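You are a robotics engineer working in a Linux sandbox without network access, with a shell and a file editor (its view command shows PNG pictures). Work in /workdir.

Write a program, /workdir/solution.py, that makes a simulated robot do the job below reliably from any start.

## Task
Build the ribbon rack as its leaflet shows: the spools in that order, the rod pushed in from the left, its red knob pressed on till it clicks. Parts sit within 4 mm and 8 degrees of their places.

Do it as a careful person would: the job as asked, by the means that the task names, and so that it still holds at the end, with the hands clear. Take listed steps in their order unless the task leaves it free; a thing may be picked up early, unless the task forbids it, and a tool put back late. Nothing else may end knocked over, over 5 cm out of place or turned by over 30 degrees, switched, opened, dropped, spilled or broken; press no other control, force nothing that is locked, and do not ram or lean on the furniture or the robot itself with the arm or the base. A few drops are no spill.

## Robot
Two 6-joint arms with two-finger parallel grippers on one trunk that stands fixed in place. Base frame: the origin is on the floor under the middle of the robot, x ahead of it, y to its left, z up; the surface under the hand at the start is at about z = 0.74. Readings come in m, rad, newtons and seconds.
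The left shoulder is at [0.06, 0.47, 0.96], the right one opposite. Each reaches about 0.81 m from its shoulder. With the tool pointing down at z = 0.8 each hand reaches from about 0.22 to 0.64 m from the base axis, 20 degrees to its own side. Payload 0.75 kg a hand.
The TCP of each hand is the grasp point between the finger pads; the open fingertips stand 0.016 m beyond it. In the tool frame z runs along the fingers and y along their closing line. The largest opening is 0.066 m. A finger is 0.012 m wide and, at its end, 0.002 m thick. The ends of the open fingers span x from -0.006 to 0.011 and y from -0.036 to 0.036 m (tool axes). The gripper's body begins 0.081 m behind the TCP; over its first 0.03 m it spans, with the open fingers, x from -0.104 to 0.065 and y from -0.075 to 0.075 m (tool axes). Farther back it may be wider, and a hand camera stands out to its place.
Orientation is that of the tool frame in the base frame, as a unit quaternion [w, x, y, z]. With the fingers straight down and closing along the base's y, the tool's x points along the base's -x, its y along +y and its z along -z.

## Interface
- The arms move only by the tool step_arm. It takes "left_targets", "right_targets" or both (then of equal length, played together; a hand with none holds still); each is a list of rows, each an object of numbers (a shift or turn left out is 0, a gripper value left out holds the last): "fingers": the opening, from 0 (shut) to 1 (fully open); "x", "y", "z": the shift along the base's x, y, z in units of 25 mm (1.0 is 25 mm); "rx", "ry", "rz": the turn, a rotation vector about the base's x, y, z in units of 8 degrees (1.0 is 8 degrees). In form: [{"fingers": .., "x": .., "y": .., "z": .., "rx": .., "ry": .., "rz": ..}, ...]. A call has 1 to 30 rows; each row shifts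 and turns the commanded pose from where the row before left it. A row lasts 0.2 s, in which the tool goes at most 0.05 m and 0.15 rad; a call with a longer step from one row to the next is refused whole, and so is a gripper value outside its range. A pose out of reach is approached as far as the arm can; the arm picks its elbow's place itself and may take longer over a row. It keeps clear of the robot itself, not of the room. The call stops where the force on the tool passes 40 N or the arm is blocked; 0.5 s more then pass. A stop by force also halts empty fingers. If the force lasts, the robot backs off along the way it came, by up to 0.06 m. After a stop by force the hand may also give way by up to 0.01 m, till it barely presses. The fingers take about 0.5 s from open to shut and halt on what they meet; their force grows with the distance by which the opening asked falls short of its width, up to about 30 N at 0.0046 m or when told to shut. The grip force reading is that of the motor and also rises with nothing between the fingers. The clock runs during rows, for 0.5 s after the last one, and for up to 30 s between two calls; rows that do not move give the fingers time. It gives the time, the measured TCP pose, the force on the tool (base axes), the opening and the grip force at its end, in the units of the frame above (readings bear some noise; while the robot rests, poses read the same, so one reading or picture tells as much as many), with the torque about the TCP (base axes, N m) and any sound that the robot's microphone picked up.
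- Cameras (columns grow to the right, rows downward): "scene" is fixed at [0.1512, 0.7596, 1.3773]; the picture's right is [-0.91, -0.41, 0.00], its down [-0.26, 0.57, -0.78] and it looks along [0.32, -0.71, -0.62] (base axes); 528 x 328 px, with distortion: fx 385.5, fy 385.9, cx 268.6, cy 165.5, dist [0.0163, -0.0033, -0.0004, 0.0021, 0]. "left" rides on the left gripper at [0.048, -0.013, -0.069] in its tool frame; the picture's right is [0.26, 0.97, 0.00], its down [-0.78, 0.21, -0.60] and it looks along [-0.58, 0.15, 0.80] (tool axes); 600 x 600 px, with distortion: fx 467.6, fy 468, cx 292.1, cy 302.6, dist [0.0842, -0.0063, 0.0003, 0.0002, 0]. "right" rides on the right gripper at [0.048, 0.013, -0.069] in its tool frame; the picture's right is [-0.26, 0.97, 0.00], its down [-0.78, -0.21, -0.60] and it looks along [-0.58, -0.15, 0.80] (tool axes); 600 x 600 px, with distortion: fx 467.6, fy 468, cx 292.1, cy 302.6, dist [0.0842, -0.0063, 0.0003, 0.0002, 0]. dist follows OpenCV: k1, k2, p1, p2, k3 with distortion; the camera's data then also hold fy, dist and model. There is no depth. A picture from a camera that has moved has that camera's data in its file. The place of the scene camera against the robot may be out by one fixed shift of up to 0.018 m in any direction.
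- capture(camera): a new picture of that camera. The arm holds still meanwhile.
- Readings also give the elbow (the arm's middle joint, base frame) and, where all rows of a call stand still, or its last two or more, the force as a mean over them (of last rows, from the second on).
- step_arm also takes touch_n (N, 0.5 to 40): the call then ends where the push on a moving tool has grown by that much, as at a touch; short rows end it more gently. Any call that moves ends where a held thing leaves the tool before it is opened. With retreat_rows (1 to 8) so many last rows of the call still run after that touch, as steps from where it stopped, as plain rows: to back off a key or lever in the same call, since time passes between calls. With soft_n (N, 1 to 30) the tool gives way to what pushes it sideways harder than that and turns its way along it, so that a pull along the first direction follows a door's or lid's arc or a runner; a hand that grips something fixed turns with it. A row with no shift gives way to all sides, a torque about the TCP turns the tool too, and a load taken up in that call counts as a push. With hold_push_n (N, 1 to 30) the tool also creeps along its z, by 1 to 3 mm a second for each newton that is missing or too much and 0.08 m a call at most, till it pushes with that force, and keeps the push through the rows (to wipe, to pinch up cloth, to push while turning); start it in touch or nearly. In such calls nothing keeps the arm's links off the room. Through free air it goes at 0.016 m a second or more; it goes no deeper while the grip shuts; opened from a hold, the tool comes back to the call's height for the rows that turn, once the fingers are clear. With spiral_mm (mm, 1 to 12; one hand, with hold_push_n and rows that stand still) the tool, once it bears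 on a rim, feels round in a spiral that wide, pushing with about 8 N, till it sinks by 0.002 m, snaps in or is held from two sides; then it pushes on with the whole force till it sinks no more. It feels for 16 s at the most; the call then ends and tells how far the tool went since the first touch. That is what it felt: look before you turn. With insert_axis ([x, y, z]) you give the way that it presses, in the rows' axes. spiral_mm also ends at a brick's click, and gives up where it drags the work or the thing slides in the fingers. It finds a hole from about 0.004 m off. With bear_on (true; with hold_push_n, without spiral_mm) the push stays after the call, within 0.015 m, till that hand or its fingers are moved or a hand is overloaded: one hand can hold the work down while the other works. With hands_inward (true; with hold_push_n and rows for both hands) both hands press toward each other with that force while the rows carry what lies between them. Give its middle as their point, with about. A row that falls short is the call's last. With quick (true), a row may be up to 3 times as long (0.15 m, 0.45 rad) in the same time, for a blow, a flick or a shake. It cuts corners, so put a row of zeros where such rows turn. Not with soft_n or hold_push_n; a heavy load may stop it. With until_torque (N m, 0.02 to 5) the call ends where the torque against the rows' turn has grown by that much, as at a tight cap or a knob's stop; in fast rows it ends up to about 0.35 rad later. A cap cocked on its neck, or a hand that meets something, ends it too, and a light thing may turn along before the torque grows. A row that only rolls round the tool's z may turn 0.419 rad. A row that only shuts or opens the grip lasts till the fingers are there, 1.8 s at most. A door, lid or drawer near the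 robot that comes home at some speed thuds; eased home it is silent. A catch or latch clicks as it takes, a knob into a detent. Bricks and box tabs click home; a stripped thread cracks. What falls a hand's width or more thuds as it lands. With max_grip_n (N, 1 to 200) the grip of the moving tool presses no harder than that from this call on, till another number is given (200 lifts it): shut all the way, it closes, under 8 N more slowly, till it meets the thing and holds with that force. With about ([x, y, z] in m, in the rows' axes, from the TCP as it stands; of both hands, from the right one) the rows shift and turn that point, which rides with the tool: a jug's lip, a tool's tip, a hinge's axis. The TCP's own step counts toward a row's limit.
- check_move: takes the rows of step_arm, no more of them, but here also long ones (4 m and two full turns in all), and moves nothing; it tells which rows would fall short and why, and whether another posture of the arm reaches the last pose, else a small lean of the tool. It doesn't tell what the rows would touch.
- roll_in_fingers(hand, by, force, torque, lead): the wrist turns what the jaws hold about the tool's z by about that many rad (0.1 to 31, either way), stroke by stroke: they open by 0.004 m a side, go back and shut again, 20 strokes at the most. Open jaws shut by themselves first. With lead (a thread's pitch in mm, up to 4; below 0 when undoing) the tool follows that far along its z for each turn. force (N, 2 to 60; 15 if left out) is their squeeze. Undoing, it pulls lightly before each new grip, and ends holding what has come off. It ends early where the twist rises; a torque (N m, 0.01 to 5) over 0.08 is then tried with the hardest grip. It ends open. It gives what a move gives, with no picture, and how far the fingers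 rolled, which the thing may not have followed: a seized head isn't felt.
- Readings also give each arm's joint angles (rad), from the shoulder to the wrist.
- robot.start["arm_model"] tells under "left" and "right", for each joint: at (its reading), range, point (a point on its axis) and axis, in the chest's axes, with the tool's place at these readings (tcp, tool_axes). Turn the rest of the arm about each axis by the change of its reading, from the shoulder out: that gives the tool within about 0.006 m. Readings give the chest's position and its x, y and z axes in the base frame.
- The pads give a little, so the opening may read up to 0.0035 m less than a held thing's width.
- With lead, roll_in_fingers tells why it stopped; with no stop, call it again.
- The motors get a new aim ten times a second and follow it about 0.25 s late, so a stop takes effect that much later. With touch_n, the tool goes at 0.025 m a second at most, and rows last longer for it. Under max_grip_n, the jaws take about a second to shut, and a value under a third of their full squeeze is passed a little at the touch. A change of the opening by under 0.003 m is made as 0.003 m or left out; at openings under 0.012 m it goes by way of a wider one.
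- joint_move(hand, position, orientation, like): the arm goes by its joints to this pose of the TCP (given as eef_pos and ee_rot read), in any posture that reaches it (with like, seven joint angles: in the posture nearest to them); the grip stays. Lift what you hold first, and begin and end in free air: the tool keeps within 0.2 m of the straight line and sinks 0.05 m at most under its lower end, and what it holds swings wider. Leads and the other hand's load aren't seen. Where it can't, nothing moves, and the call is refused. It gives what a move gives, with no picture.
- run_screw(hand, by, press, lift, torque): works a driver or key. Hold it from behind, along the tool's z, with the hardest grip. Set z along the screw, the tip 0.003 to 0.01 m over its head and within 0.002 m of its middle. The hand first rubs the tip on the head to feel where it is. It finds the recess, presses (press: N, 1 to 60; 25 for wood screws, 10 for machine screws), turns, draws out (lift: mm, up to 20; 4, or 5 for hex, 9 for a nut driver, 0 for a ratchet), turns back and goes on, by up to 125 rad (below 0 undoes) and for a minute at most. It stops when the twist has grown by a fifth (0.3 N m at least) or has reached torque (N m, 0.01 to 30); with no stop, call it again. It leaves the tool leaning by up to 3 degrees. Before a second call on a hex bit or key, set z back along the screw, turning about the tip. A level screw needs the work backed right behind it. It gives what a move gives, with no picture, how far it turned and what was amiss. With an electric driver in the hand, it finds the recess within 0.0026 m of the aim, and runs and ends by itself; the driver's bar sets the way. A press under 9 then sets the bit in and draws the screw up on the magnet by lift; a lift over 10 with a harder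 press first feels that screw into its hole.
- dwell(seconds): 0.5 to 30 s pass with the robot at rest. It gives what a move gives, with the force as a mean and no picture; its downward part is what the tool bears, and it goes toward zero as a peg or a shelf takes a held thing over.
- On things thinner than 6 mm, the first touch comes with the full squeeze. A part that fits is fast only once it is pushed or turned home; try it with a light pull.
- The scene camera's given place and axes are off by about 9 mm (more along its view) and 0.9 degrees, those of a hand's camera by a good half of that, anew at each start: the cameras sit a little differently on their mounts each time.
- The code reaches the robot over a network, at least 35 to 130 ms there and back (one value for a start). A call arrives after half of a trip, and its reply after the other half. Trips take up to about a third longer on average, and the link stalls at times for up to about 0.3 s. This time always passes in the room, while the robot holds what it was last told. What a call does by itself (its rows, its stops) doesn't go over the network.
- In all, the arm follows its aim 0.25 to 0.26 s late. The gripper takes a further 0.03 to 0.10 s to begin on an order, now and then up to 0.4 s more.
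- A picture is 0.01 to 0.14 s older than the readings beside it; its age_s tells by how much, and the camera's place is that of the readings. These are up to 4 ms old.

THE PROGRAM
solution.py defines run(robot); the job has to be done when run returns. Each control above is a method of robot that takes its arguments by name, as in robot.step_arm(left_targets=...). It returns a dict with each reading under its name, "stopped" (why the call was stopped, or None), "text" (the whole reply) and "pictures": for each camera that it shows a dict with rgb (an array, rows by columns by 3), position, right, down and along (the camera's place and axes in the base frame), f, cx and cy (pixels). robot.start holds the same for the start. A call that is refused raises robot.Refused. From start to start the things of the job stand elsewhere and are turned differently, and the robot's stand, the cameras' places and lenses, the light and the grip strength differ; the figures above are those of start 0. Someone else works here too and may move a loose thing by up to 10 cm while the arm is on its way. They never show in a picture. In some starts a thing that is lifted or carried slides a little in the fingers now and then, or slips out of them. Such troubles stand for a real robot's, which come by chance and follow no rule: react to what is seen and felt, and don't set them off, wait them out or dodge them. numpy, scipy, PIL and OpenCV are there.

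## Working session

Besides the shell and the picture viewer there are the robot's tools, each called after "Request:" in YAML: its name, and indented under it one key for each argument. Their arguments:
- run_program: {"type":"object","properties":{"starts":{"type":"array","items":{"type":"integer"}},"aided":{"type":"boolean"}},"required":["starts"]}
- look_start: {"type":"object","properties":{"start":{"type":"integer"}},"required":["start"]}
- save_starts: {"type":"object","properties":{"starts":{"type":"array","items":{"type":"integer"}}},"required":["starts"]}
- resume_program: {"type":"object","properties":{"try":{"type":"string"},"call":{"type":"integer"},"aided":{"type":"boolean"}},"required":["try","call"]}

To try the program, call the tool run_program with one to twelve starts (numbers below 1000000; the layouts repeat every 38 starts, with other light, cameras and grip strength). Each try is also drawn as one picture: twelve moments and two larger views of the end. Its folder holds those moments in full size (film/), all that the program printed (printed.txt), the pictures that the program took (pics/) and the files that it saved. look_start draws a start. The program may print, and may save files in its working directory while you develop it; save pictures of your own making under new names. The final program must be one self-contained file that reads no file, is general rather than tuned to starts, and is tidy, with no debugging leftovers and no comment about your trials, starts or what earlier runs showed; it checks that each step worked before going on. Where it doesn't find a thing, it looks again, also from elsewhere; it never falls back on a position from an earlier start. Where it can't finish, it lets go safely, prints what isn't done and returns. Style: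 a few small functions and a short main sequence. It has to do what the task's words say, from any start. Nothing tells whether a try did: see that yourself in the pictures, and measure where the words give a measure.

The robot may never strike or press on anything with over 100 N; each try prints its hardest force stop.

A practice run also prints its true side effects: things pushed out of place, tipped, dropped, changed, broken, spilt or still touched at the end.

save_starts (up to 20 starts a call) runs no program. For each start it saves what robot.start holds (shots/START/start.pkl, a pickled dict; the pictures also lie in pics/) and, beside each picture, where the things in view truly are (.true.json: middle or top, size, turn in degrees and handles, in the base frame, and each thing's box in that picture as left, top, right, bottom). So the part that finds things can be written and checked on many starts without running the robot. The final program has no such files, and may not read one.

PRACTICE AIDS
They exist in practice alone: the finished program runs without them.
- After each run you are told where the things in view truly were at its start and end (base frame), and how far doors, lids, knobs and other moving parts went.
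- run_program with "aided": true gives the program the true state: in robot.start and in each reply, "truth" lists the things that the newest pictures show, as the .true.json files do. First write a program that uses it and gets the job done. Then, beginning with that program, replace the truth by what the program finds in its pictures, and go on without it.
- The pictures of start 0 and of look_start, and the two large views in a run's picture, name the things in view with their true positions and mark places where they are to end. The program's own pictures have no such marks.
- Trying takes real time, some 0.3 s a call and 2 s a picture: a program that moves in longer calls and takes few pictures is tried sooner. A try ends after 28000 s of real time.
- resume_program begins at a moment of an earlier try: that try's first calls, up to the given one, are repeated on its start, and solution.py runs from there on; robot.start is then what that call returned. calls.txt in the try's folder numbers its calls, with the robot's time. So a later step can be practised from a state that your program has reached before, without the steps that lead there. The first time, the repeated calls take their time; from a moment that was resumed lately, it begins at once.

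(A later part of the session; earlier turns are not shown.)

```bash
cd /workdir; ls; ls src tmp runs; cat src/a_geometry.py
```

```text
pics
runs
shots
solution.py
src
start0
tmp
runs:
002_start1
004_start1
005_start1
006_start8
007_start8
008_start12
008_start3
009_start8
010_start8

src:
a_geometry.py
b_kinds.py

tmp:
a.png
armfit.py
b.png
base_cal.pkl
basefit.py
basefit2.py
chk.py
cls.py
col.py
f1.py
fingfit.py
fr.py
k2.py
kin.py
knob.png
mont.py
plate.png
platefit.py
rod.png
shapes.py
show.py
spool.png
tab.py
vis.py
xlib.py
xlib2.py
"""Builds the ribbon rack: end plates, measuring bar, spools, rod and knob.

The hand cameras find each part by its colour and outline. One Kalman filter holds the parts' poses
together with the errors of the arms' joints and camera mounts, so every picture also calibrates the
arm that took it. A part that no single hand can both fetch and fit is set down between the arms and
taken again. Lengths are in metres, but shapes and shifts are written in millimetres.
"""
import cv2
import numpy as np
from numpy.linalg import inv, norm
from scipy.spatial import ConvexHull
from scipy.spatial.transform import Rotation

MM = 0.001
DEG = np.pi / 180
TABLE = 0.74


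class Trouble(Exception):
    """A step did not work out."""


# ---------------------------------------------------------------- poses

def pose(position, rotation=np.eye(3)):
    T = np.zeros(np.broadcast_shapes(np.shape(position)[:-1], np.shape(rotation)[:-2]) + (4, 4))
    T[..., :3, :3], T[..., :3, 3], T[..., 3, 3] = rotation, position, 1
    return T


def shift(x=0, y=0, z=0):
    return pose(np.array([x, y, z]) * MM)


def spin(axis, angle):
    i = 'xyz'.index(axis)
    j, k = (i + 1) % 3, (i + 2) % 3
    R = np.zeros(np.shape(angle) + (3, 3))
    R[..., i, i] = 1
    R[..., j, j] = R[..., k, k] = np.cos(angle)
    R[..., k, j], R[..., j, k] = np.sin(angle), -np.sin(angle)
    return R


def turn(axis, degrees):
    return pose(np.zeros(3), spin(axis, np.asarray(degrees) * DEG))


def twist(step):
    return pose(step[..., :3], Rotation.from_rotvec(step[..., 3:]).as_matrix())


def between(A, B):
    """The shift and rotation vector that lead from A to B, in A's axes."""
    T = inv(A) @ B
    return np.r_[T[:3, 3], Rotation.from_matrix(T[:3, :3]).as_rotvec()]


def adjoint(T):
    R = T[:3, :3]
    return np.block([[R, np.cross(T[:3, 3], R.T).T], [np.zeros((3, 3)), R]])


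def carry(T, points):
    return points @ np.swapaxes(T[..., :3, :3], -1, -2) + T[..., None, :3, 3]


def unit(v):
    return v / (norm(v, axis=-1, keepdims=True) + 1e-12)


def dot(a, b):
    return np.sum(a * b, -1)


def doubt(T, frame, mm, degrees):
    """Covariance of pose T, from standard deviations along and about the axes of a frame."""
    A = adjoint(inv(T) @ frame) * np.r_[np.multiply(mm, [MM] * 3), np.multiply(degrees, [DEG] * 3)]
    return A @ A.T


# ---------------------------------------------------------------- shapes

class Shape:
    """Convex solids and printed loops, with sample points along all their edges."""

    def __init__(self, solids, loops=(), gap=2.0):
        self.solids = [np.array(corners, float) * MM for corners in solids]
        self.corners = np.concatenate(self.solids)
        self.planes, edges = [], []
        for corners in self.solids:
            hull = ConvexHull(corners)
            normals = hull.equations[:, :3]
            self.planes.append(np.unique(hull.equations.round(6), axis=0))
            edges += [(*corners[np.delete(hull.simplices[face], k)], normals[face], normals[other])
                      for (face, k), other in np.ndenumerate(hull.neighbors)
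                      if other > face and normals[face] @ normals[other] < 0.9999]
        for loop, normal in loops:
            loop = np.array(loop, float) * MM
            edges += [(a, b, normal, normal) for a, b in zip(loop, np.roll(loop, 1, 0))]
        samples = []
        for a, b, one, two in edges:
            count = max(1, round(norm(b - a) / (gap * MM)))
            samples += [(a + (b - a) * (i + 0.5) / count, unit(b - a), one, two) for i in range(count)]
        points, along, one, two = np.swapaxes(samples, 0, 1)
        bend = dot(one, two)[:, None]
        printed = bend[:, 0] > 0.99999
        seam = (self.holds(points + 2e-4 * (one - unit(two - bend * one)))
                | self.holds(points + 2e-4 * (two - unit(one - bend * two))))
        self.points, self.along, self.one, self.two, self.sharp = (
            x[printed | ~seam] for x in (points, along, one, two, printed | (bend[:, 0] < 0.8)))

    def holds(self, points):
        return np.any([(points @ p[:, :3].T + p[:, 3]).max(1) < 0 for p in self.planes], 0)

    def hides(self, eye, points, grow=-1e-4):
        hidden = np.zeros(len(points), bool)
        for planes in self.planes:
            a, b = (x @ planes[:, :3].T + planes[:, 3] - grow for x in (eye, points))
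            cut = a / np.where(a == b, 1e-12, a - b)
            hidden |= np.where(b < a, cut, 0).max(1, initial=0) < np.where(b >= a, cut, 1).min(1, initial=1)
        return hidden

    def seen_from(self, eye):
        """Indices of the samples on visible edges, and which of them lie on an outline."""
        ray = unit(eye - self.points)
        a, b = dot(ray, self.one), dot(ray, self.two)
        index = np.flatnonzero((a * b < 0) | (self.sharp & (a > 0.05) & (b > 0.05)))
        index = index[~self.hides(eye, self.points[index])]
        return index, (a * b < 0)[index]


def prism(profile, axis, low, high):
    return [np.insert(np.array(p, float), 'xyz'.index(axis), h) for h in (low, high) for p in profile]


def box(xs, ys, zs):
    return [(x, y, z) for x in xs for y in ys for z in zs]


def arc(centre, radius, first, last, count):
    angles = np.linspace(first, last, count) * DEG
    return list(np.c_[np.cos(angles), np.sin(angles)] * radius + centre)


def lathe(profile, sides, centre=(0, 0)):
    """A solid about the y axis, from (y, radius) pairs; it has a flat at the bottom."""
    half = 180 / sides
    return [(x, y, z) for y, radius in profile
            for x, z in arc(centre, radius / np.cos(half * DEG), half - 90, 270 - half, sides)]


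def circle(y, radius):
    return lathe([(y, radius)], 20), (0, np.sign(y), 0)


def base_shape():
    rim = [p for k, corner in enumerate([(50, 100), (-50, 100), (-50, -100), (50, -100)])
           for p in arc(corner, 8, 90 * k, 90 * k + 90, 5)]
    solids = [prism(rim, 'z', 2, 20)] + [lathe([(-72, 4), (72, 4)], 16, (x, 25)) for x in (-4, 28)]
    for y in range(-72, 73, 36):
        a, b = max(y - 7.4, -77), min(y + 7.4, 77)
        solids.append(box((-11, 35), (a, b), (20, 39)) + box((-9, 33), (a + 3, b - 3), [44]))
    slots = [([(-10.5, s * 78.3, 20), (34.5, s * 78.3, 20), (34.5, s * 91.7, 20), (-10.5, s * 91.7, 20)], (0, 0, 1))
             for s in (-1, 1)]
    return Shape(solids, slots, gap=3)


def plate_shape():
    body = [(28, -31), (-28, -31)] + arc((16.5, 11.4), 11.5, 0, 90, 6) + arc((-16.5, 11.4), 11.5, 90, 180, 6)
    tab = [(-21, -31), (21, -31), (21, -45), (19, -47), (-19, -47), (-21, -45)]
    arm = [box((a, b), (-5, 5), (-31, top)) for a, b, top in [(-46.7, -28, -9.5), (-58.3, -46.7, -19.3),
                                                              (-65, -58.3, -9.5)]]
    return Shape([prism(p, 'y', -5, 5) for p in (body, tab)] + arm, [circle(y, 6.5) for y in (-5, 5)])


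def bar_shape():
    feet = [box((-5, 5), ys, (-9, -5)) for ys in [(-100, -91), (-79, 79), (91, 100)]]
    return Shape([box((-5, 5), (-100, 100), (-5, 9))] + feet)


def spool_shape():
    flanges = [lathe([(s * 10, 26.5), (s * 9, 26.5)], 48) for s in (-1, 1)]
    return Shape(flanges + [lathe([(-9, 25.5), (9, 25.5)], 48)], [circle(y, 13) for y in (-10, 10)], gap=3)


def octagon(half):
    return lathe([(-half, 9), (2 - half, 11), (half - 2, 11), (half, 9)], 8)


def finger_shape(opening, top=-70):
    """The two tapered fingers in the tool's frame, from their tips back to z = top."""
    k = (16 - top) / 50
    finger = np.array(box((-0.5, 9.8), (0, 1.3), [16])
                      + box((-0.5 - 17 * k, 9.8 + 10 * k), (4.7 * k, 1.3 + 21.9 * k), [top]))
    return Shape([(finger + (0, opening / MM / 2 + 0.1, 0)) * (1, side, 1) for side in (-1, 1)])
```

```bash
cd /workdir; cat src/b_kinds.py; cat tmp/vis.py
```

```text
# ---------------------------------------------------------------- the kit

PAD = shift(4.6, 0, 12)    # where the fingers bear on a part, in the tool's frame


def grips(closing, width, centre=(0, 0, 0), back=0, angles=range(0, 360, 5), lean=0, sides=(0, 180), final=True):
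    """Tool poses in a part's frame that close along one of its axes.

    Angle 0 comes from above. Only a final grip may be used to fit the part into the rack.
    """
    frame = shift(*centre) @ turn('y', lean) @ {'x': turn('z', -90), 'y': np.eye(4), 'z': turn('x', 90)}[closing]
    return [(frame @ turn('z', side) @ turn('y', 180 - angle) @ shift(z=-back) @ inv(PAD), width * MM, final)
            for side in sides for angle in angles]


def leaning_grips(width, centres):
    """For long parts that lie so near the robot that an upright hand would not fit."""
    return [grip for centre in centres for lean in (-24, -12, 0, 12, 24)
            for grip in grips('x', width, centre, angles=(0, 10), lean=lean, final=False)]


class Kind:
    """What is known of a sort of part. Its axes are those of the rack: x ahead, y left, z up.

    rests: how it can lie on the table, the upright way first
    keeps: for each axis, whether it must point as in the rack (1), may be reversed (2) or is free (0)
    entry: from where it slides into its place, in mm
    tilt: the tool's best tilt for it, in degrees
    """

    def __init__(self, shape, rests, keeps=(1, 1, 1), holds=(), entry=(0, 0, 0), tilt=0, nest=None):
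        self.shape, self.rests, self.keeps, self.tilt, self.nest = shape, rests, keeps, tilt, nest
        self.entry = np.array(entry) * MM
        if holds:
            self.grips, self.widths, self.final = map(np.array, zip(*holds))
            change = self.grips[None] @ inv(self.grips)[:, None]
            alike = (self.misturn(change) < 0.01) & (norm(change[..., :3, 3], axis=-1) < 1e-4)
            self.unlike = np.where(alike, 0, np.inf)

    def misturn(self, T):
        """How far T turns the part, leaving out what its symmetry allows."""
        cosines = [(1 + 0 * T[..., i, i], T[..., i, i], abs(T[..., i, i]))[keep] for i, keep in enumerate(self.keeps)]
        return np.arccos(np.clip(np.min(cosines, 0), -1, 1))


def lying(height, axis='x', degrees=0):
    return shift(z=TABLE / MM + height) @ turn(axis, degrees)


TILTS = range(-25, 51, 5)
BASE = Kind(base_shape(), [lying(0)])
PLATE = Kind(plate_shape(), [lying(47), lying(5, 'x', 90), lying(5, 'x', -90)],
             holds=grips('y', 10, back=13) + grips('x', 56, (0, 0, 4), final=False),
             entry=(0, 0, 20), tilt=10, nest=Shape([box((-40, 40), (-23, 23), (-51, -31))]))
BAR = Kind(bar_shape(), [lying(9), lying(5, 'y', 90), lying(5, 'y', -90)], (0, 2, 1),
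           grips('x', 10, (0, 0, 2), angles=TILTS) + leaning_grips(10, [(0, y, 3) for y in (-55, 0, 55)]),
           entry=(0, 0, 18), tilt=15)
SPOOL = Kind(spool_shape(), [lying(26.5), lying(10, 'x', 90)], (0, 2, 0),
             grips('y', 20, back=17) + grips('x', 51, final=False),
             entry=(0, 0, 24), tilt=10, nest=Shape([box((-25, 25), (-19, 19), (-31, -9))]))
ROD = Kind(Shape([octagon(9), lathe([(-9, 3.8), (-198.5, 3.8), (-201, 1.8)], 12)]), [lying(11, 'x', 2)], (0, 1, 0),
           grips('x', 22, angles=range(15, 46, 5), sides=[0]) + leaning_grips(22, [(0, 0, 2)])
           + leaning_grips(7.6, [(0, y, 1.5) for y in (-60, -110)]),
           entry=(0, 200, 0), tilt=25)
KNOB = Kind(Shape([octagon(10)], gap=1), [lying(11), lying(10, 'x', 90), lying(10, 'x', -90)], (0, 1, 0),
            grips('x', 22, angles=range(15, 51, 5), sides=[180]) + leaning_grips(22, [(0, 0, 2)])
            + grips('x', 22, final=False),
            entry=(0, -20, 0), tilt=25)

# The leaflet's steps: name, kind, colour and place in the base's frame.
STEPS = [('left end plate', PLATE, 'white', shift(12, 85, 51)),
         ('right end plate', PLATE, 'white', shift(12, -85, 51)),
         ('measuring bar', BAR, 'brown', shift(-40.5, 0, 36.7)),
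         ('pink spool', SPOOL, 'pink', shift(12, 54, 51)),
         ('yellow spool', SPOOL, 'yellow', shift(12, 18, 51)),
         ('teal spool', SPOOL, 'teal', shift(12, -18, 51)),
         ('purple spool', SPOOL, 'purple', shift(12, -54, 51)),
         ('rod', ROD, 'brown', shift(12, 99, 51)),
         ('knob', KNOB, 'red', shift(12, -100, 51))]

# Mean and spread of log(red / green), log(green / blue) and log brightness, relative to the table top.
COLOURS = {'table': (0, 0, -0.1, 0.04, 0.05, 0.35), 'wood': (0.11, 0.11, -0.3, 0.04, 0.07, 0.3),
           'brown': (0.17, 0.02, -0.7, 0.07, 0.1, 0.25), 'white': (-0.09, -0.18, 0, 0.04, 0.06, 0.4),
           'black': (-0.08, -0.2, -1.1, 0.08, 0.08, 0.25), 'blue': (-0.28, -0.3, -0.15, 0.07, 0.07, 0.4),
           'teal': (-0.8, -0.23, -0.5, 0.2, 0.08, 0.4), 'purple': (0.2, -0.72, -0.5, 0.1, 0.16, 0.4),
           'pink': (0.34, -0.36, -0.15, 0.1, 0.09, 0.35), 'yellow': (0.07, 0.75, -0.3, 0.07, 0.25, 0.4),
           'red': (0.78, -0.17, -0.65, 0.18, 0.1, 0.35)}

import cv2, numpy as np
from scipy.spatial import ConvexHull
from scipy.spatial.transform import Rotation as Rot
MM=0.001
def pose(p=(0,0,0),R=None):
    T=np.eye(4); T[:3,3]=p
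    if R is not None: T[:3,:3]=R
    return T
def turn(axis,deg): return pose(R=Rot.from_euler(axis,deg,degrees=True).as_matrix())
def twist(d): return pose(d[:3],Rot.from_rotvec(d[3:]).as_matrix())
def untwist(T): return np.r_[T[:3,3],Rot.from_matrix(T[:3,:3]).as_rotvec()]
inv=np.linalg.inv
def carry(T,P): return np.asarray(P)@T[:3,:3].T+T[:3,3]
def unit(v): return v/np.linalg.norm(v,axis=-1,keepdims=True)

class Shape:
    def __init__(s,solids,marks=(),gap=2.5):
        s.solids=[np.array(v,float)*MM for v in solids]
        s.planes=[]; rows=[]; s.src=[]
        off=0
        for v in s.solids:
            hull=ConvexHull(v); eq=hull.equations
            s.planes.append(np.unique(eq.round(6),axis=0))
            for f,(tri,nb) in enumerate(zip(hull.simplices,hull.neighbors)):
                for k,g in enumerate(nb):
                    if g>f and eq[f,:3]@eq[g,:3]<0.9999:
                        i,j=np.delete(tri,k)
                        rows.append((v[i],v[j],eq[f,:3],eq[g,:3],off+i,off+j,0))
            off+=len(v)
        for loop,n in marks:
            v=np.array(loop,float)*MM; n=np.array(n,float)
            for i in range(len(v)):
                rows.append((v[i-1],v[i],n,n,off+(i-1)%len(v),off+i,1))
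            off+=len(v)
        P,D,N1,N2,src=[],[],[],[],[]
        for a,b,n1,n2,i,j,m in rows:
            n=max(1,round(np.linalg.norm(b-a)/(gap*MM)))
            for t in (np.arange(n)+0.5)/n:
                P.append(a+t*(b-a));D.append(unit(b-a));N1.append(n1);N2.append(n2);src.append((i,j,t,m))
        P,D,N1,N2,src=map(np.array,(P,D,N1,N2,src))
        mark=src[:,3]>0
        with np.errstate(all='ignore'):
            t1=unit(N2-N1*np.sum(N1*N2,1)[:,None]); t2=unit(N1-N2*np.sum(N1*N2,1)[:,None])
            keep=mark|~(s.inside(P+2e-4*(N1-t1))|s.inside(P+2e-4*(N2-t2)))
        s.P,s.D,s.N1,s.N2,s.src=P[keep],D[keep],N1[keep],N2[keep],src[keep]
        s.sharp=(np.sum(s.N1*s.N2,1)<0.8)|mark[keep]
    def inside(s,P):
        return np.any([(P@e[:,:3].T+e[:,3]).max(1)<0 for e in s.planes],0)
    def hides(s,eye,P,grow=-1e-4):
        hid=np.zeros(len(P),bool)
        for e in s.planes:
            a=eye@e[:,:3].T+e[:,3]-grow; b=P@e[:,:3].T+e[:,3]-grow
            with np.errstate(all='ignore'): t=a/(a-b)
            enter=np.where(b<a,t,0).max(1); leave=np.where(b>a,t,1).min(1)
            hid|=(np.maximum(enter,0)<np.minimum(leave,1))
        return hid
    def seen(s,eye):
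        ray=unit(eye-s.P); a=np.sum(ray*s.N1,1); b=np.sum(ray*s.N2,1)
        outline=a*b<0
        idx=np.flatnonzero(outline|(s.sharp&(a>0.05)&(b>0.05)))
        idx=idx[~s.hides(eye,s.P[idx])]
        return idx,outline[idx]

class View:
    def __init__(s,pic):
        h,w=pic['rgb'].shape[:2]
        K=np.array([[pic['f'],0,pic['cx']],[0,pic.get('fy',pic['f']),pic['cy']],[0,0,1]])
        dist=np.array(pic.get('dist',np.zeros(5)),float)
        s.rgb=cv2.undistort(pic['rgb'],K,dist)[::-1,::-1].copy()
        s.valid=cv2.erode(cv2.undistort(np.full((h,w),255,np.uint8),K,dist)[::-1,::-1].copy(),np.ones((5,5)),borderValue=0)>250
        s.f=np.diag(K)[:2]; s.c=np.array([w-1,h-1])-K[:2,2]
        s.T=pose(pic['position'],Rot.from_matrix(np.c_[-pic['right'],-pic['down'],pic['along']]).as_matrix())
        s.log=np.log(cv2.GaussianBlur(s.rgb.astype(np.float32),(0,0),0.8)+12)
    def px(s,P): return P[...,:2]/P[...,2:]*s.f+s.c
    def ray(s,uv): 
        uv=np.asarray(uv,float); return np.concatenate([(uv-s.c)/s.f,np.ones(uv.shape[:-1]+(1,))],-1)
def sample(img,uv):
    uv=uv.astype(np.float32)
    return cv2.remap(img,uv[...,0],uv[...,1],cv2.INTER_LINEAR,borderMode=cv2.BORDER_REPLICATE)

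def measure(view,shape,T,sigma,free=None):
    """T: object in camera."""
    idx,outl=shape.seen(inv(T)[:3,3])
    P=carry(T,shape.P[idx]); ok=P[:,2]>0.02
    uv=view.px(P); 
    ok&=sample((view.valid if free is None else free).astype(np.float32),uv[None])[0]>0.99
    ok&=(uv.min(1)>2)&(uv.max(1)<597)
    idx,outl,P,uv=idx[ok],outl[ok],P[ok],uv[ok]
    d=unit(view.px(P+1e-4*shape.D[idx]@T[:3,:3].T)-uv); n=d[:,::-1]*[1,-1]
    steps=np.linspace(-3,3,25)*sigma
    def prof(o): return sum(sample(view.log,uv[:,None]+(steps+o)[None,:,None]*n[:,None]+a*d[:,None]) for a in (-1.5,0,1.5))/3
    w=max(1.0,sigma/3)
    g=prof(w)-prof(-w)
    g=np.sqrt(np.sum(g*g,-1)+8*np.sum((g-g.mean(-1,keepdims=True))**2,-1))
    score=np.minimum(g,g**0.5*0.6)*np.exp(-0.5*(steps/sigma/1.5)**2)
    peak=np.zeros_like(g,bool); peak[:,1:-1]=(g[:,1:-1]>=g[:,2:])&(g[:,1:-1]>g[:,:-2])
    k=np.clip((score*peak).argmax(1),1,23); r=np.arange(len(k))
    a,b,c=g[r,k-1],g[r,k],g[r,k+1]
    off=steps[k]+np.clip(0.5*(a-c)/np.minimum(a-2*b+c,-1e-6),-1,1)*(steps[1]-steps[0])
    wt=np.clip((b-0.06)/0.2,0,1)*peak[r,k]
    return idx,P,uv,n,off,wt
def jac(view,T,P,n):
    nf=n*view.f; gp=np.c_[nf/P[:,2:],-np.sum(nf*P[:,:2],1)/P[:,2]**2]@T[:3,:3]
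    return np.c_[gp,np.cross(carry(inv(T),P),gp)],gp
def fit(view,shape,T0,prior,sigmas=(12,12,8,8,5,5,3,3,2,1.5,1,1),free=None):
    T=T0.copy(); W=np.diag(1/np.array(prior)**2)
    for sg in sigmas:
        idx,P,uv,n,off,wt=measure(view,shape,T,sg,free)
        J,_=jac(view,T,P,n); d=np.zeros(6); e0=untwist(inv(T0)@T)
        for it in range(4):
            w=wt/(1+((off-J@d)/(sg*(1.5 if it==0 else 0.6)))**2)/(2*sg)**2
            H=J.T@(w[:,None]*J)+W
            d=np.linalg.solve(H,J.T@(w*off)-W@e0)
        T=T@twist(d)
    return T,np.mean((np.abs(off)<1.5)&(wt>0.2)),np.sqrt(np.diag(inv(H)))
def draw(view,items,scale=1):
    im=cv2.resize(view.rgb[...,::-1],None,fx=scale,fy=scale,interpolation=cv2.INTER_CUBIC)
    im=np.clip(im*(200/np.percentile(im,97)),0,255).astype(np.uint8)
    for shape,T,col in items:
        idx,o=shape.seen(inv(T)[:3,3]); P=carry(T,shape.P[idx]); 
        for u in view.px(P[P[:,2]>0.01]):
            if np.abs(u).max()<3000: cv2.circle(im,tuple(np.round(((u+0.5)*scale-0.5)*8).astype(int)),6,col,-1,cv2.LINE_AA,3)
    return im
def prism(profile,axis,lo,hi):
    return [np.insert(np.array(p,float),axis,h) for h in (lo,hi) for p in profile]
def ring(r,n,phase=0.5,c=(0,0)):
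    a=(np.arange(n)+phase)*2*np.pi/n; return np.c_[np.cos(a),np.sin(a)]*r+c
def rounded(x0,x1,y0,y1,r,n=4):
    out=[]
    for k,c in enumerate(((x1-r,y1-r),(x0+r,y1-r),(x0+r,y0+r),(x1-r,y0+r))):
        a=(k+np.linspace(0,1,n+1))*np.pi/2; out+=list(np.c_[np.cos(a),np.sin(a)]*r+c)
    return np.array(out)
def rect(x0,x1,y0,y1): return [(x0,y0),(x1,y0),(x1,y1),(x0,y1)]
def measure_mask(view,shape,T,sigma,mask):
    """mask: +1 object, -1 other, 0 unknown."""
    eye=inv(T)[:3,3]
    idx,outl=shape.seen(eye); idx=idx[outl]
    P=carry(T,shape.P[idx]); uv=view.px(P)
    ok=(P[:,2]>0.02)&(uv.min(1)>2)&(uv.max(1)<597)
    idx,P,uv=idx[ok],P[ok],uv[ok]
    d=unit(view.px(P+1e-4*shape.D[idx]@T[:3,:3].T)-uv); n=d[:,::-1]*[1,-1]
    out=view.px(P+1e-4*(shape.N1+shape.N2)[idx]@T[:3,:3].T)-uv
    n*=np.sign(np.sum(out*n,1))[:,None]
    rim=~shape.hides(eye,carry(inv(T),view.ray(uv+3*n)*3))
    idx,P,uv,n=idx[rim],P[rim],uv[rim],n[rim]
    steps=np.linspace(-3,3,49)*sigma
    m=sample(mask,uv[:,None]+steps[None,:,None]*n[:,None])
    c=np.cumsum(np.pad(m,((0,0),(7,6)),'edge'),1)
    a=(c[:,6:-7]-c[:,:-13])/6; b=(c[:,7:-6]-c[:,13:])/6
    g=np.minimum(a,b)+0.3*(a+b)
    k=(g*np.exp(-0.5*(steps/sigma/2)**2)).argmax(1); r=np.arange(len(k))
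    return idx,P,uv,n,steps[k],np.clip(np.minimum(a,b)[r,k]*1.5-0.2,0,1)
def fit_mask(view,shape,T0,prior,mask,sigmas=(30,25,20,14,10,7,5,4)):
    T=T0.copy(); W=np.diag(1/np.array(prior)**2)
    for sg in sigmas:
        idx,P,uv,n,off,wt=measure_mask(view,shape,T,sg,mask)
        J,_=jac(view,T,P,n); d=np.zeros(6); e0=untwist(inv(T0)@T)
        for it in range(4):
            w=wt/(1+((off-J@d)/(sg*(1.5 if it==0 else 0.5)))**2)/(2*sg)**2
            H=J.T@(w[:,None]*J)+W
            d=np.linalg.solve(H,J.T@(w*off)-W@e0)
        T=T@twist(d)
    return T
def darkmask(v):
    g=cv2.GaussianBlur(v.rgb,(0,0),1.5).astype(np.float32); top=np.percentile(g.max(2),95)
    d=(g.max(2)<0.42*top)&(g.max(2)-g.min(2)<0.09*top)
    d=cv2.morphologyEx(d.astype(np.uint8),cv2.MORPH_OPEN,np.ones((9,9)))
    n,lab=cv2.connectedComponents(d); keep=np.zeros(n,bool); keep[np.unique(np.r_[lab[100:400,25],lab[100:400,575],lab[25]])]=1; keep[0]=0
    return cv2.dilate(keep[lab].astype(np.uint8),np.ones((9,9)))>0
def calibrate(model,p,views,free_names,prior,rounds=6,sig=(4,3,2,2,1.5,1.5,1,1),fitsig=(3,2,1.5)):
    from scipy.optimize import least_squares
    def verts(p):
        S,M=model(p); return np.concatenate([np.array(s,float) for s in S]+[np.array(m[0],float) for m in M])*MM
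    for rd in range(rounds):
        sh=Shape(*model(p)); V=verts(p)
        dV=[(verts({**p,k:p[k]+0.01})-V)/0.01 for k in free_names]
        rows=[];n=len(free_names);N=n+6*len(views)
        Js=[];offs=[];wts=[];sg=sig[min(rd,len(sig)-1)]
        for j,v in enumerate(views):
            v.O,q,_=fit(v,sh,v.O,prior,fitsig,v.free)
            idx,P,uv,nn,off,wt=measure(v,sh,v.O,sg,v.free)
            Jp,gp=jac(v,v.O,P,nn); s=sh.src[idx]; i0=s[:,0].astype(int);i1=s[:,1].astype(int);t=s[:,2:3]
            Jf=np.zeros((len(idx),N)); Jf[:,n+6*j:n+6*j+6]=Jp
            for k,d in enumerate(dV): Jf[:,k]=np.sum(gp*(d[i0]*(1-t)+d[i1]*t),1)
            Js.append(Jf);offs.append(off);wts.append(wt); v.q=q
        Jf=np.concatenate(Js);off=np.concatenate(offs);wt=np.concatenate(wts); d=np.zeros(N)
        W=np.diag(np.r_[np.full(n,1/2**2),np.tile(1/np.array(prior)**2,len(views))])
        for it in range(8):
            w=wt/(1+((off-Jf@d)/(sg*0.7))**2)
            H=Jf.T@(w[:,None]*Jf)+W; d=np.linalg.solve(H,Jf.T@(w*off))
        for k,nm in enumerate(free_names): p[nm]+=d[k]
        for j,v in enumerate(views): v.O=v.O@twist(d[n+6*j:n+6*j+6])
        print({k:round(float(x),2) for k,x in p.items()},'q %.2f'%np.mean([v.q for v in views]))
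    return p
```

```bash
cd /workdir; cat tmp/cls.py tmp/k2.py tmp/mont.py tmp/show.py; cat tmp/fingfit.py; cat solution.py
```

```text
from vis import *
COLOURS = {
    'table': (0, 0, -0.1, .04, .05, .35), 'wood': (.11, .11, -.3, .04, .07, .3), 'brown': (.17, .02, -.7, .07, .1, .25),
    'white': (-.09, -.18, 0, .04, .06, .4), 'black': (-.08, -.2, -1.1, .08, .08, .25), 'blue': (-.28, -.3, -.15, .07, .07, .4),
    'teal': (-.8, -.23, -.5, .2, .08, .4), 'purple': (.2, -.72, -.5, .1, .16, .4), 'pink': (.34, -.36, -.15, .1, .09, .35),
    'yellow': (.07, .75, -.3, .07, .25, .4), 'red': (.78, -.17, -.65, .18, .1, .35)}
def classify(v):
    l=v.log; f=np.stack([l[...,0]-l[...,1],l[...,1]-l[...,2],l.mean(2)],-1)
    tan=(np.abs(f[...,0]-0.16)<0.09)&(np.abs(f[...,1]-0.33)<0.11)&(f[...,2]>4.4)&(v.rgb[...,0]<250)
    f=f-np.median(f[tan],0); v.f3=f
    cost=[]
    for c in COLOURS.values():
        d=(f-c[:3])/c[3:]; d[...,:2]=np.where((v.rgb[...,:2]>250)&(d[...,:2]<0),0,d[...,:2])
        cost.append((d*d).sum(-1)+2*np.log(np.prod(c[3:])))
    v.cls=np.argmin(cost,0)
PAL=np.array([(150,200,220),(40,130,230),(20,50,110),(255,255,255),(0,0,0),(230,180,120),(130,130,0),(160,40,110),(200,150,255),(0,220,255),(0,0,220)],np.uint8)
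def mask(v,c): return (np.where(v.cls==list(COLOURS).index(c),1,-1)*v.free).astype(np.float32)
if __name__=='__main__':
    import pickle; from mont import mont
    ims=[]
    for s,h in ((3,'right'),(7,'right'),(12,'right'),(13,'right'),(14,'right'),(17,'left'),(5,'left'),(9,'left')):
        v=View(pickle.load(open(f'/workdir/shots/{s}/start.pkl','rb'))['pictures'][h]); classify(v); ims+=[v.rgb[...,::-1],PAL[v.cls]]
    for run,i in (('006_start8',16),('006_start8',20),('005_start1',25),('007_start8',20)):
        e=pickle.load(open(f'/workdir/runs/{run}/log.pkl','rb'))[i]; v=View(e[2]['pictures'][e[1]]); classify(v); ims+=[v.rgb[...,::-1],PAL[v.cls]]
    cv2.imwrite('a.png',mont(ims,6,0.5))
import numpy as np
from scipy.spatial.transform import Rotation as Rot
UPPER,BEND,FORE,HANDL=0.3059,0.1958,0.3,0.1997
SH={'left':np.array([0.06,0.47,0.96]),'right':np.array([0.06,-0.47,0.96])}
def Rz(a): c,s=np.cos(a),np.sin(a); return np.array([[c,-s,0],[s,c,0],[0,0,1]])
def Ry(a): c,s=np.cos(a),np.sin(a); return np.array([[c,0,s],[0,1,0],[-s,0,c]])
def fk(h,q,jac=False):
    A=Rz(q[0]); B=A@Ry(q[1]+q[2]); C=B@Rz(q[3]); R=C@Ry(q[4])@Rz(q[5])
    e=SH[h]+UPPER*(A@Ry(q[1]+BEND))[:,2]; w=e+FORE*B[:,2]
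    T=np.eye(4); T[:3,:3]=R; T[:3,3]=w+HANDL*R[:,2]
    if not jac: return T
    ax=np.array([A[:,2],A[:,1],A[:,1],B[:,2],C[:,1],R[:,2]]); pt=np.array([SH[h],SH[h],e,w,w,w])
    return T,np.c_[np.cross(ax,T[:3,3]-pt),ax].T
def ik(h,T):
    d=T[:3,3]-HANDL*T[:3,2]-SH[h]; r=np.linalg.norm(d)
    c=(r*r-UPPER**2-FORE**2)/(2*UPPER*FORE)
    if abs(c)>1: return None
    b=np.arccos(c); q1=np.arctan2(d[1],d[0])
    q2=np.arctan2(np.hypot(d[0],d[1]),d[2])-np.arctan2(FORE*np.sin(b),UPPER+FORE*c)-BEND; q3=b+BEND
    W=(Rz(q1)@Ry(q2+q3)).T@T[:3,:3]
    return np.array([q1,q2,q3,np.arctan2(W[1,2],W[0,2]),np.arccos(W[2,2]),np.arctan2(W[2,1],-W[2,0])])
def quatR(q): return Rot.from_quat([q[1],q[2],q[3],q[0]]).as_matrix()
def Rquat(R): return np.roll(Rot.from_matrix(R).as_quat(),1)
def rpose(r,h):
    T=np.eye(4); T[:3,:3]=quatR(r[h+'_ee_rot']); T[:3,3]=r[h+'_eef_pos']; return T
def row(A,B):
    return dict(zip('x y z rx ry rz'.split(),map(float,np.r_[(B[:3,3]-A[:3,3])/0.025,Rot.from_matrix(B[:3,:3]@A[:3,:3].T).as_rotvec()/np.radians(8)])))
import sys,cv2,numpy as np
def mont(ims,cols,scale=1.0):
    ims=[cv2.resize(i,None,fx=scale,fy=scale,interpolation=cv2.INTER_AREA if scale<1 else cv2.INTER_CUBIC) for i in ims]
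    h=max(i.shape[0] for i in ims);w=max(i.shape[1] for i in ims)
    rows=(len(ims)+cols-1)//cols
    M=np.zeros((rows*h,cols*w,3),np.uint8)
    for k,i in enumerate(ims):
        M[k//cols*h:k//cols*h+i.shape[0],k%cols*w:k%cols*w+i.shape[1]]=i
    return M
if __name__=='__main__':
    out,cols,scale=sys.argv[1],int(sys.argv[2]),float(sys.argv[3])
    cv2.imwrite(out,mont([cv2.imread(f) for f in sys.argv[4:]],cols,scale))
import cv2,sys,pickle
sys.path.insert(0,'/workdir/tmp')
from mont import mont
L=pickle.load(open(sys.argv[1]+'/log.pkl','rb'))
idx=eval(sys.argv[2]); cols=int(sys.argv[3]); sc=float(sys.argv[4])
ims=[]
for i in idx:
    e=L[i]; im=e[2]['pictures'][e[1]]['rgb'][::-1,::-1,::-1].copy()
    cv2.putText(im,f'{i} {e[0]}',(5,25),0,0.8,(255,255,255),2)
    ims.append(im)
cv2.imwrite('/workdir/tmp/a.png',mont(ims,cols,sc))
import pickle
from vis import *; from mont import mont
from scipy.optimize import least_squares
np.set_printoptions(precision=2,suppress=True,linewidth=200)
def quatR(q): return Rot.from_quat([q[1],q[2],q[3],q[0]]).as_matrix()
L=pickle.load(open('/workdir/runs/007_start8/log.pkl','rb'))
print(L[0][2]['pictures']['left']['position'],L[0][2]['pictures']['left']['right'],L[0][2]['pictures']['left'].keys())
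V=[]
for i in range(12):
    e=L[i]; h=e[1]; v=View(e[2]['pictures'][h]); v.h=h; v.op=e[3][h+'_opening']*1e3
    v.M=inv(pose(e[3][h+'_eef_pos'],quatR(e[3][h+'_ee_rot'])))@v.T; V.append(v)
print(V[0].M,V[1].M)
names='x0 x1 t X0 X1 yi yo g'.split()
def verts(p,op,sg):
    x0,x1,t,X0,X1,yi,yo,g=p
    return np.array([(x0,0,16),(x1,0,16),(x1,t,16),(x0,t,16),(X0,yi,-34),(X1,yi,-34),(X1,yo,-34),(X0,yo,-34)])*[1,sg,1]+[0,sg*(op/2+g),0]
def cam(v,x): return v.M@twist(x[8:14] if v.h=='left' else x[14:20])
def proj(v,x,sg): return v.px(carry(inv(cam(v,x)),verts(x[:8],v.op,sg)*MM))
x=np.r_[-5,6,2,-17,18,0,14,0, np.array([0.63,-3.62,-3.89])*MM,np.radians([.04,.44,-.26]),np.array([.74,-2.25,3.82])*MM,np.radians([.45,.15,-.08])]
x00=x.copy()
for rd,sgm in enumerate((12,12,8,8,5,3,3,2,2)):
    obs=[]
    for v in V:
        if v.op<15: continue
        for sg in (-1,1):
            u=proj(v,x,sg); hull=cv2.convexHull(u.astype(np.float32),returnPoints=False).ravel()
            for a,b in zip(hull,np.roll(hull,1)):
                if a>=4 and b>=4: continue
                n=unit((u[b]-u[a])[::-1]*[1,-1]); n*=np.sign(n@(u[a]-u.mean(0)))
                ln=np.linalg.norm(u[b]-u[a])
                for t in np.arange(4,ln-3,5)/ln:
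                    c=u[a]+t*(u[b]-u[a])
                    if c.min()<25 or c.max()>575: continue
                    s=np.linspace(-3,3,61)*sgm; pr=sample(v.log,(c+s[:,None]*n)[None])[0].mean(1)
                    g=np.gradient(cv2.GaussianBlur(pr[:,None],(0,0),10/sgm)[:,0]); k=g.argmax()
                    obs.append((v,sg,a,b,c+s[k]*n))
    def res(x):
        cache={}; r=[]
        for v,sg,a,b,c in obs:
            if (id(v),sg) not in cache: cache[id(v),sg]=proj(v,x,sg)
            u=cache[id(v),sg]; d=unit(u[b]-u[a]); r.append(d[0]*(c-u[a])[1]-d[1]*(c-u[a])[0])
        return np.r_[r,(x-x00)/np.r_[[5]*8,np.tile([.001]*3+[.004]*3,2)]]
    s=least_squares(res,x,loss='soft_l1',f_scale=1,x_scale='jac'); x=s.x
    print(dict(zip(names,x[:8].round(2))),x[8:].reshape(2,6)*[1e3,1e3,1e3,57.3,57.3,57.3],np.median(np.abs(s.fun)))
ims=[]
for i in (1,5,7,9,0,6):
    v=V[i]; im=(255*(v.rgb[...,::-1]/255.)**0.45).astype(np.uint8).copy()
    for sg in (-1,1): cv2.polylines(im,[np.round(cv2.convexHull(proj(v,x,sg).astype(np.float32))).astype(int)],True,(0,0,255))
    ims.append(im)
cv2.imwrite('a.png',mont(ims,3,0.8))
import numpy as np
from scipy.spatial.transform import Rotation as Rot
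UPPER,BEND,FORE,HANDL=0.3059,0.1958,0.3,0.1997
SH={'left':np.array([0.06,0.47,0.96]),'right':np.array([0.06,-0.47,0.96])}
def Rz(a): c,s=np.cos(a),np.sin(a); return np.array([[c,-s,0],[s,c,0],[0,0,1]])
def Ry(a): c,s=np.cos(a),np.sin(a); return np.array([[c,0,s],[0,1,0],[-s,0,c]])
def fk(h,q,jac=False):
    A=Rz(q[0]); B=A@Ry(q[1]+q[2]); C=B@Rz(q[3]); R=C@Ry(q[4])@Rz(q[5])
    e=SH[h]+UPPER*(A@Ry(q[1]+BEND))[:,2]; w=e+FORE*B[:,2]
    T=np.eye(4); T[:3,:3]=R; T[:3,3]=w+HANDL*R[:,2]
    if not jac: return T
    ax=np.array([A[:,2],A[:,1],A[:,1],B[:,2],C[:,1],R[:,2]]); pt=np.array([SH[h],SH[h],e,w,w,w])
    return T,np.c_[np.cross(ax,T[:3,3]-pt),ax].T
def ik(h,T):
    d=T[:3,3]-HANDL*T[:3,2]-SH[h]; r=np.linalg.norm(d)
    c=(r*r-UPPER**2-FORE**2)/(2*UPPER*FORE)
    if abs(c)>1: return None
    b=np.arccos(c); q1=np.arctan2(d[1],d[0])
    q2=np.arctan2(np.hypot(d[0],d[1]),d[2])-np.arctan2(FORE*np.sin(b),UPPER+FORE*c)-BEND; q3=b+BEND
    W=(Rz(q1)@Ry(q2+q3)).T@T[:3,:3]
    return np.array([q1,q2,q3,np.arctan2(W[1,2],W[0,2]),np.arccos(W[2,2]),np.arctan2(W[2,1],-W[2,0])])
def quatR(q): return Rot.from_quat([q[1],q[2],q[3],q[0]]).as_matrix()
def Rquat(R): return np.roll(Rot.from_matrix(R).as_quat(),1)
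def rpose(r,h):
    T=np.eye(4); T[:3,:3]=quatR(r[h+'_ee_rot']); T[:3,3]=r[h+'_eef_pos']; return T
def row(A,B):
    return dict(zip('x y z rx ry rz'.split(),map(float,np.r_[(B[:3,3]-A[:3,3])/0.025,Rot.from_matrix(B[:3,:3]@A[:3,:3].T).as_rotvec()/np.radians(8)])))
import re,time,pickle
def run(robot):
    def P(x,y,z,yaw,tilt,lean):
        T=np.eye(4); T[:3,3]=(x,y,z); T[:3,:3]=Ry(np.radians(lean))@Rz(np.radians(yaw))@Ry(np.pi-np.radians(tilt)); return T
    robot.joint_move(hand='left',position=[0.3,0.45,1.0],orientation=[0,0,1,0])
    T0=P(0.35,-0.2,0.9,0,0,0)
    robot.joint_move(hand='right',position=list(T0[:3,3]),orientation=[0,0,1,0])
    robot.step_arm(right_targets=[dict(fingers=0.45)]); out=[]
    C=[(z,90,t,l) for z in (0.763,0.79,0.82) for t,l in ((0,0),(0,10),(0,20),(0,30),(0,40),(20,20),(20,30),(-20,20))]+[(0.763,y,0,l) for y in (78,102,60,45,-90) for l in (0,20,30)]+[(z,y,t,0) for z in (0.78,0.8,0.84,0.86) for y,t in ((0,0),(0,25),(30,10),(90,0))]
    for z,yaw,tilt,lean in C:
        y=-0.15
        A=P(0.31,y,z,yaw,tilt,lean); xs=0.31-0.007*np.arange(1,29); Ts=[T0,A]+[P(x,y,z,yaw,tilt,lean) for x in xs]
        c=robot.check_move(right_targets=[row(a,b) for a,b in zip(Ts,Ts[1:])])
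        m=re.search(r'\(row (\d+): (.*?); short by ([\d.]+)',c['text'])
        if m: out.append((P(0.31-0.007*(int(m[1])-1),y,z,yaw,tilt,lean),z,yaw,tilt,lean,m[2]))
        else: print(z,yaw,tilt,lean,'free')
    pickle.dump(out,open('lim.pkl','wb'))
```

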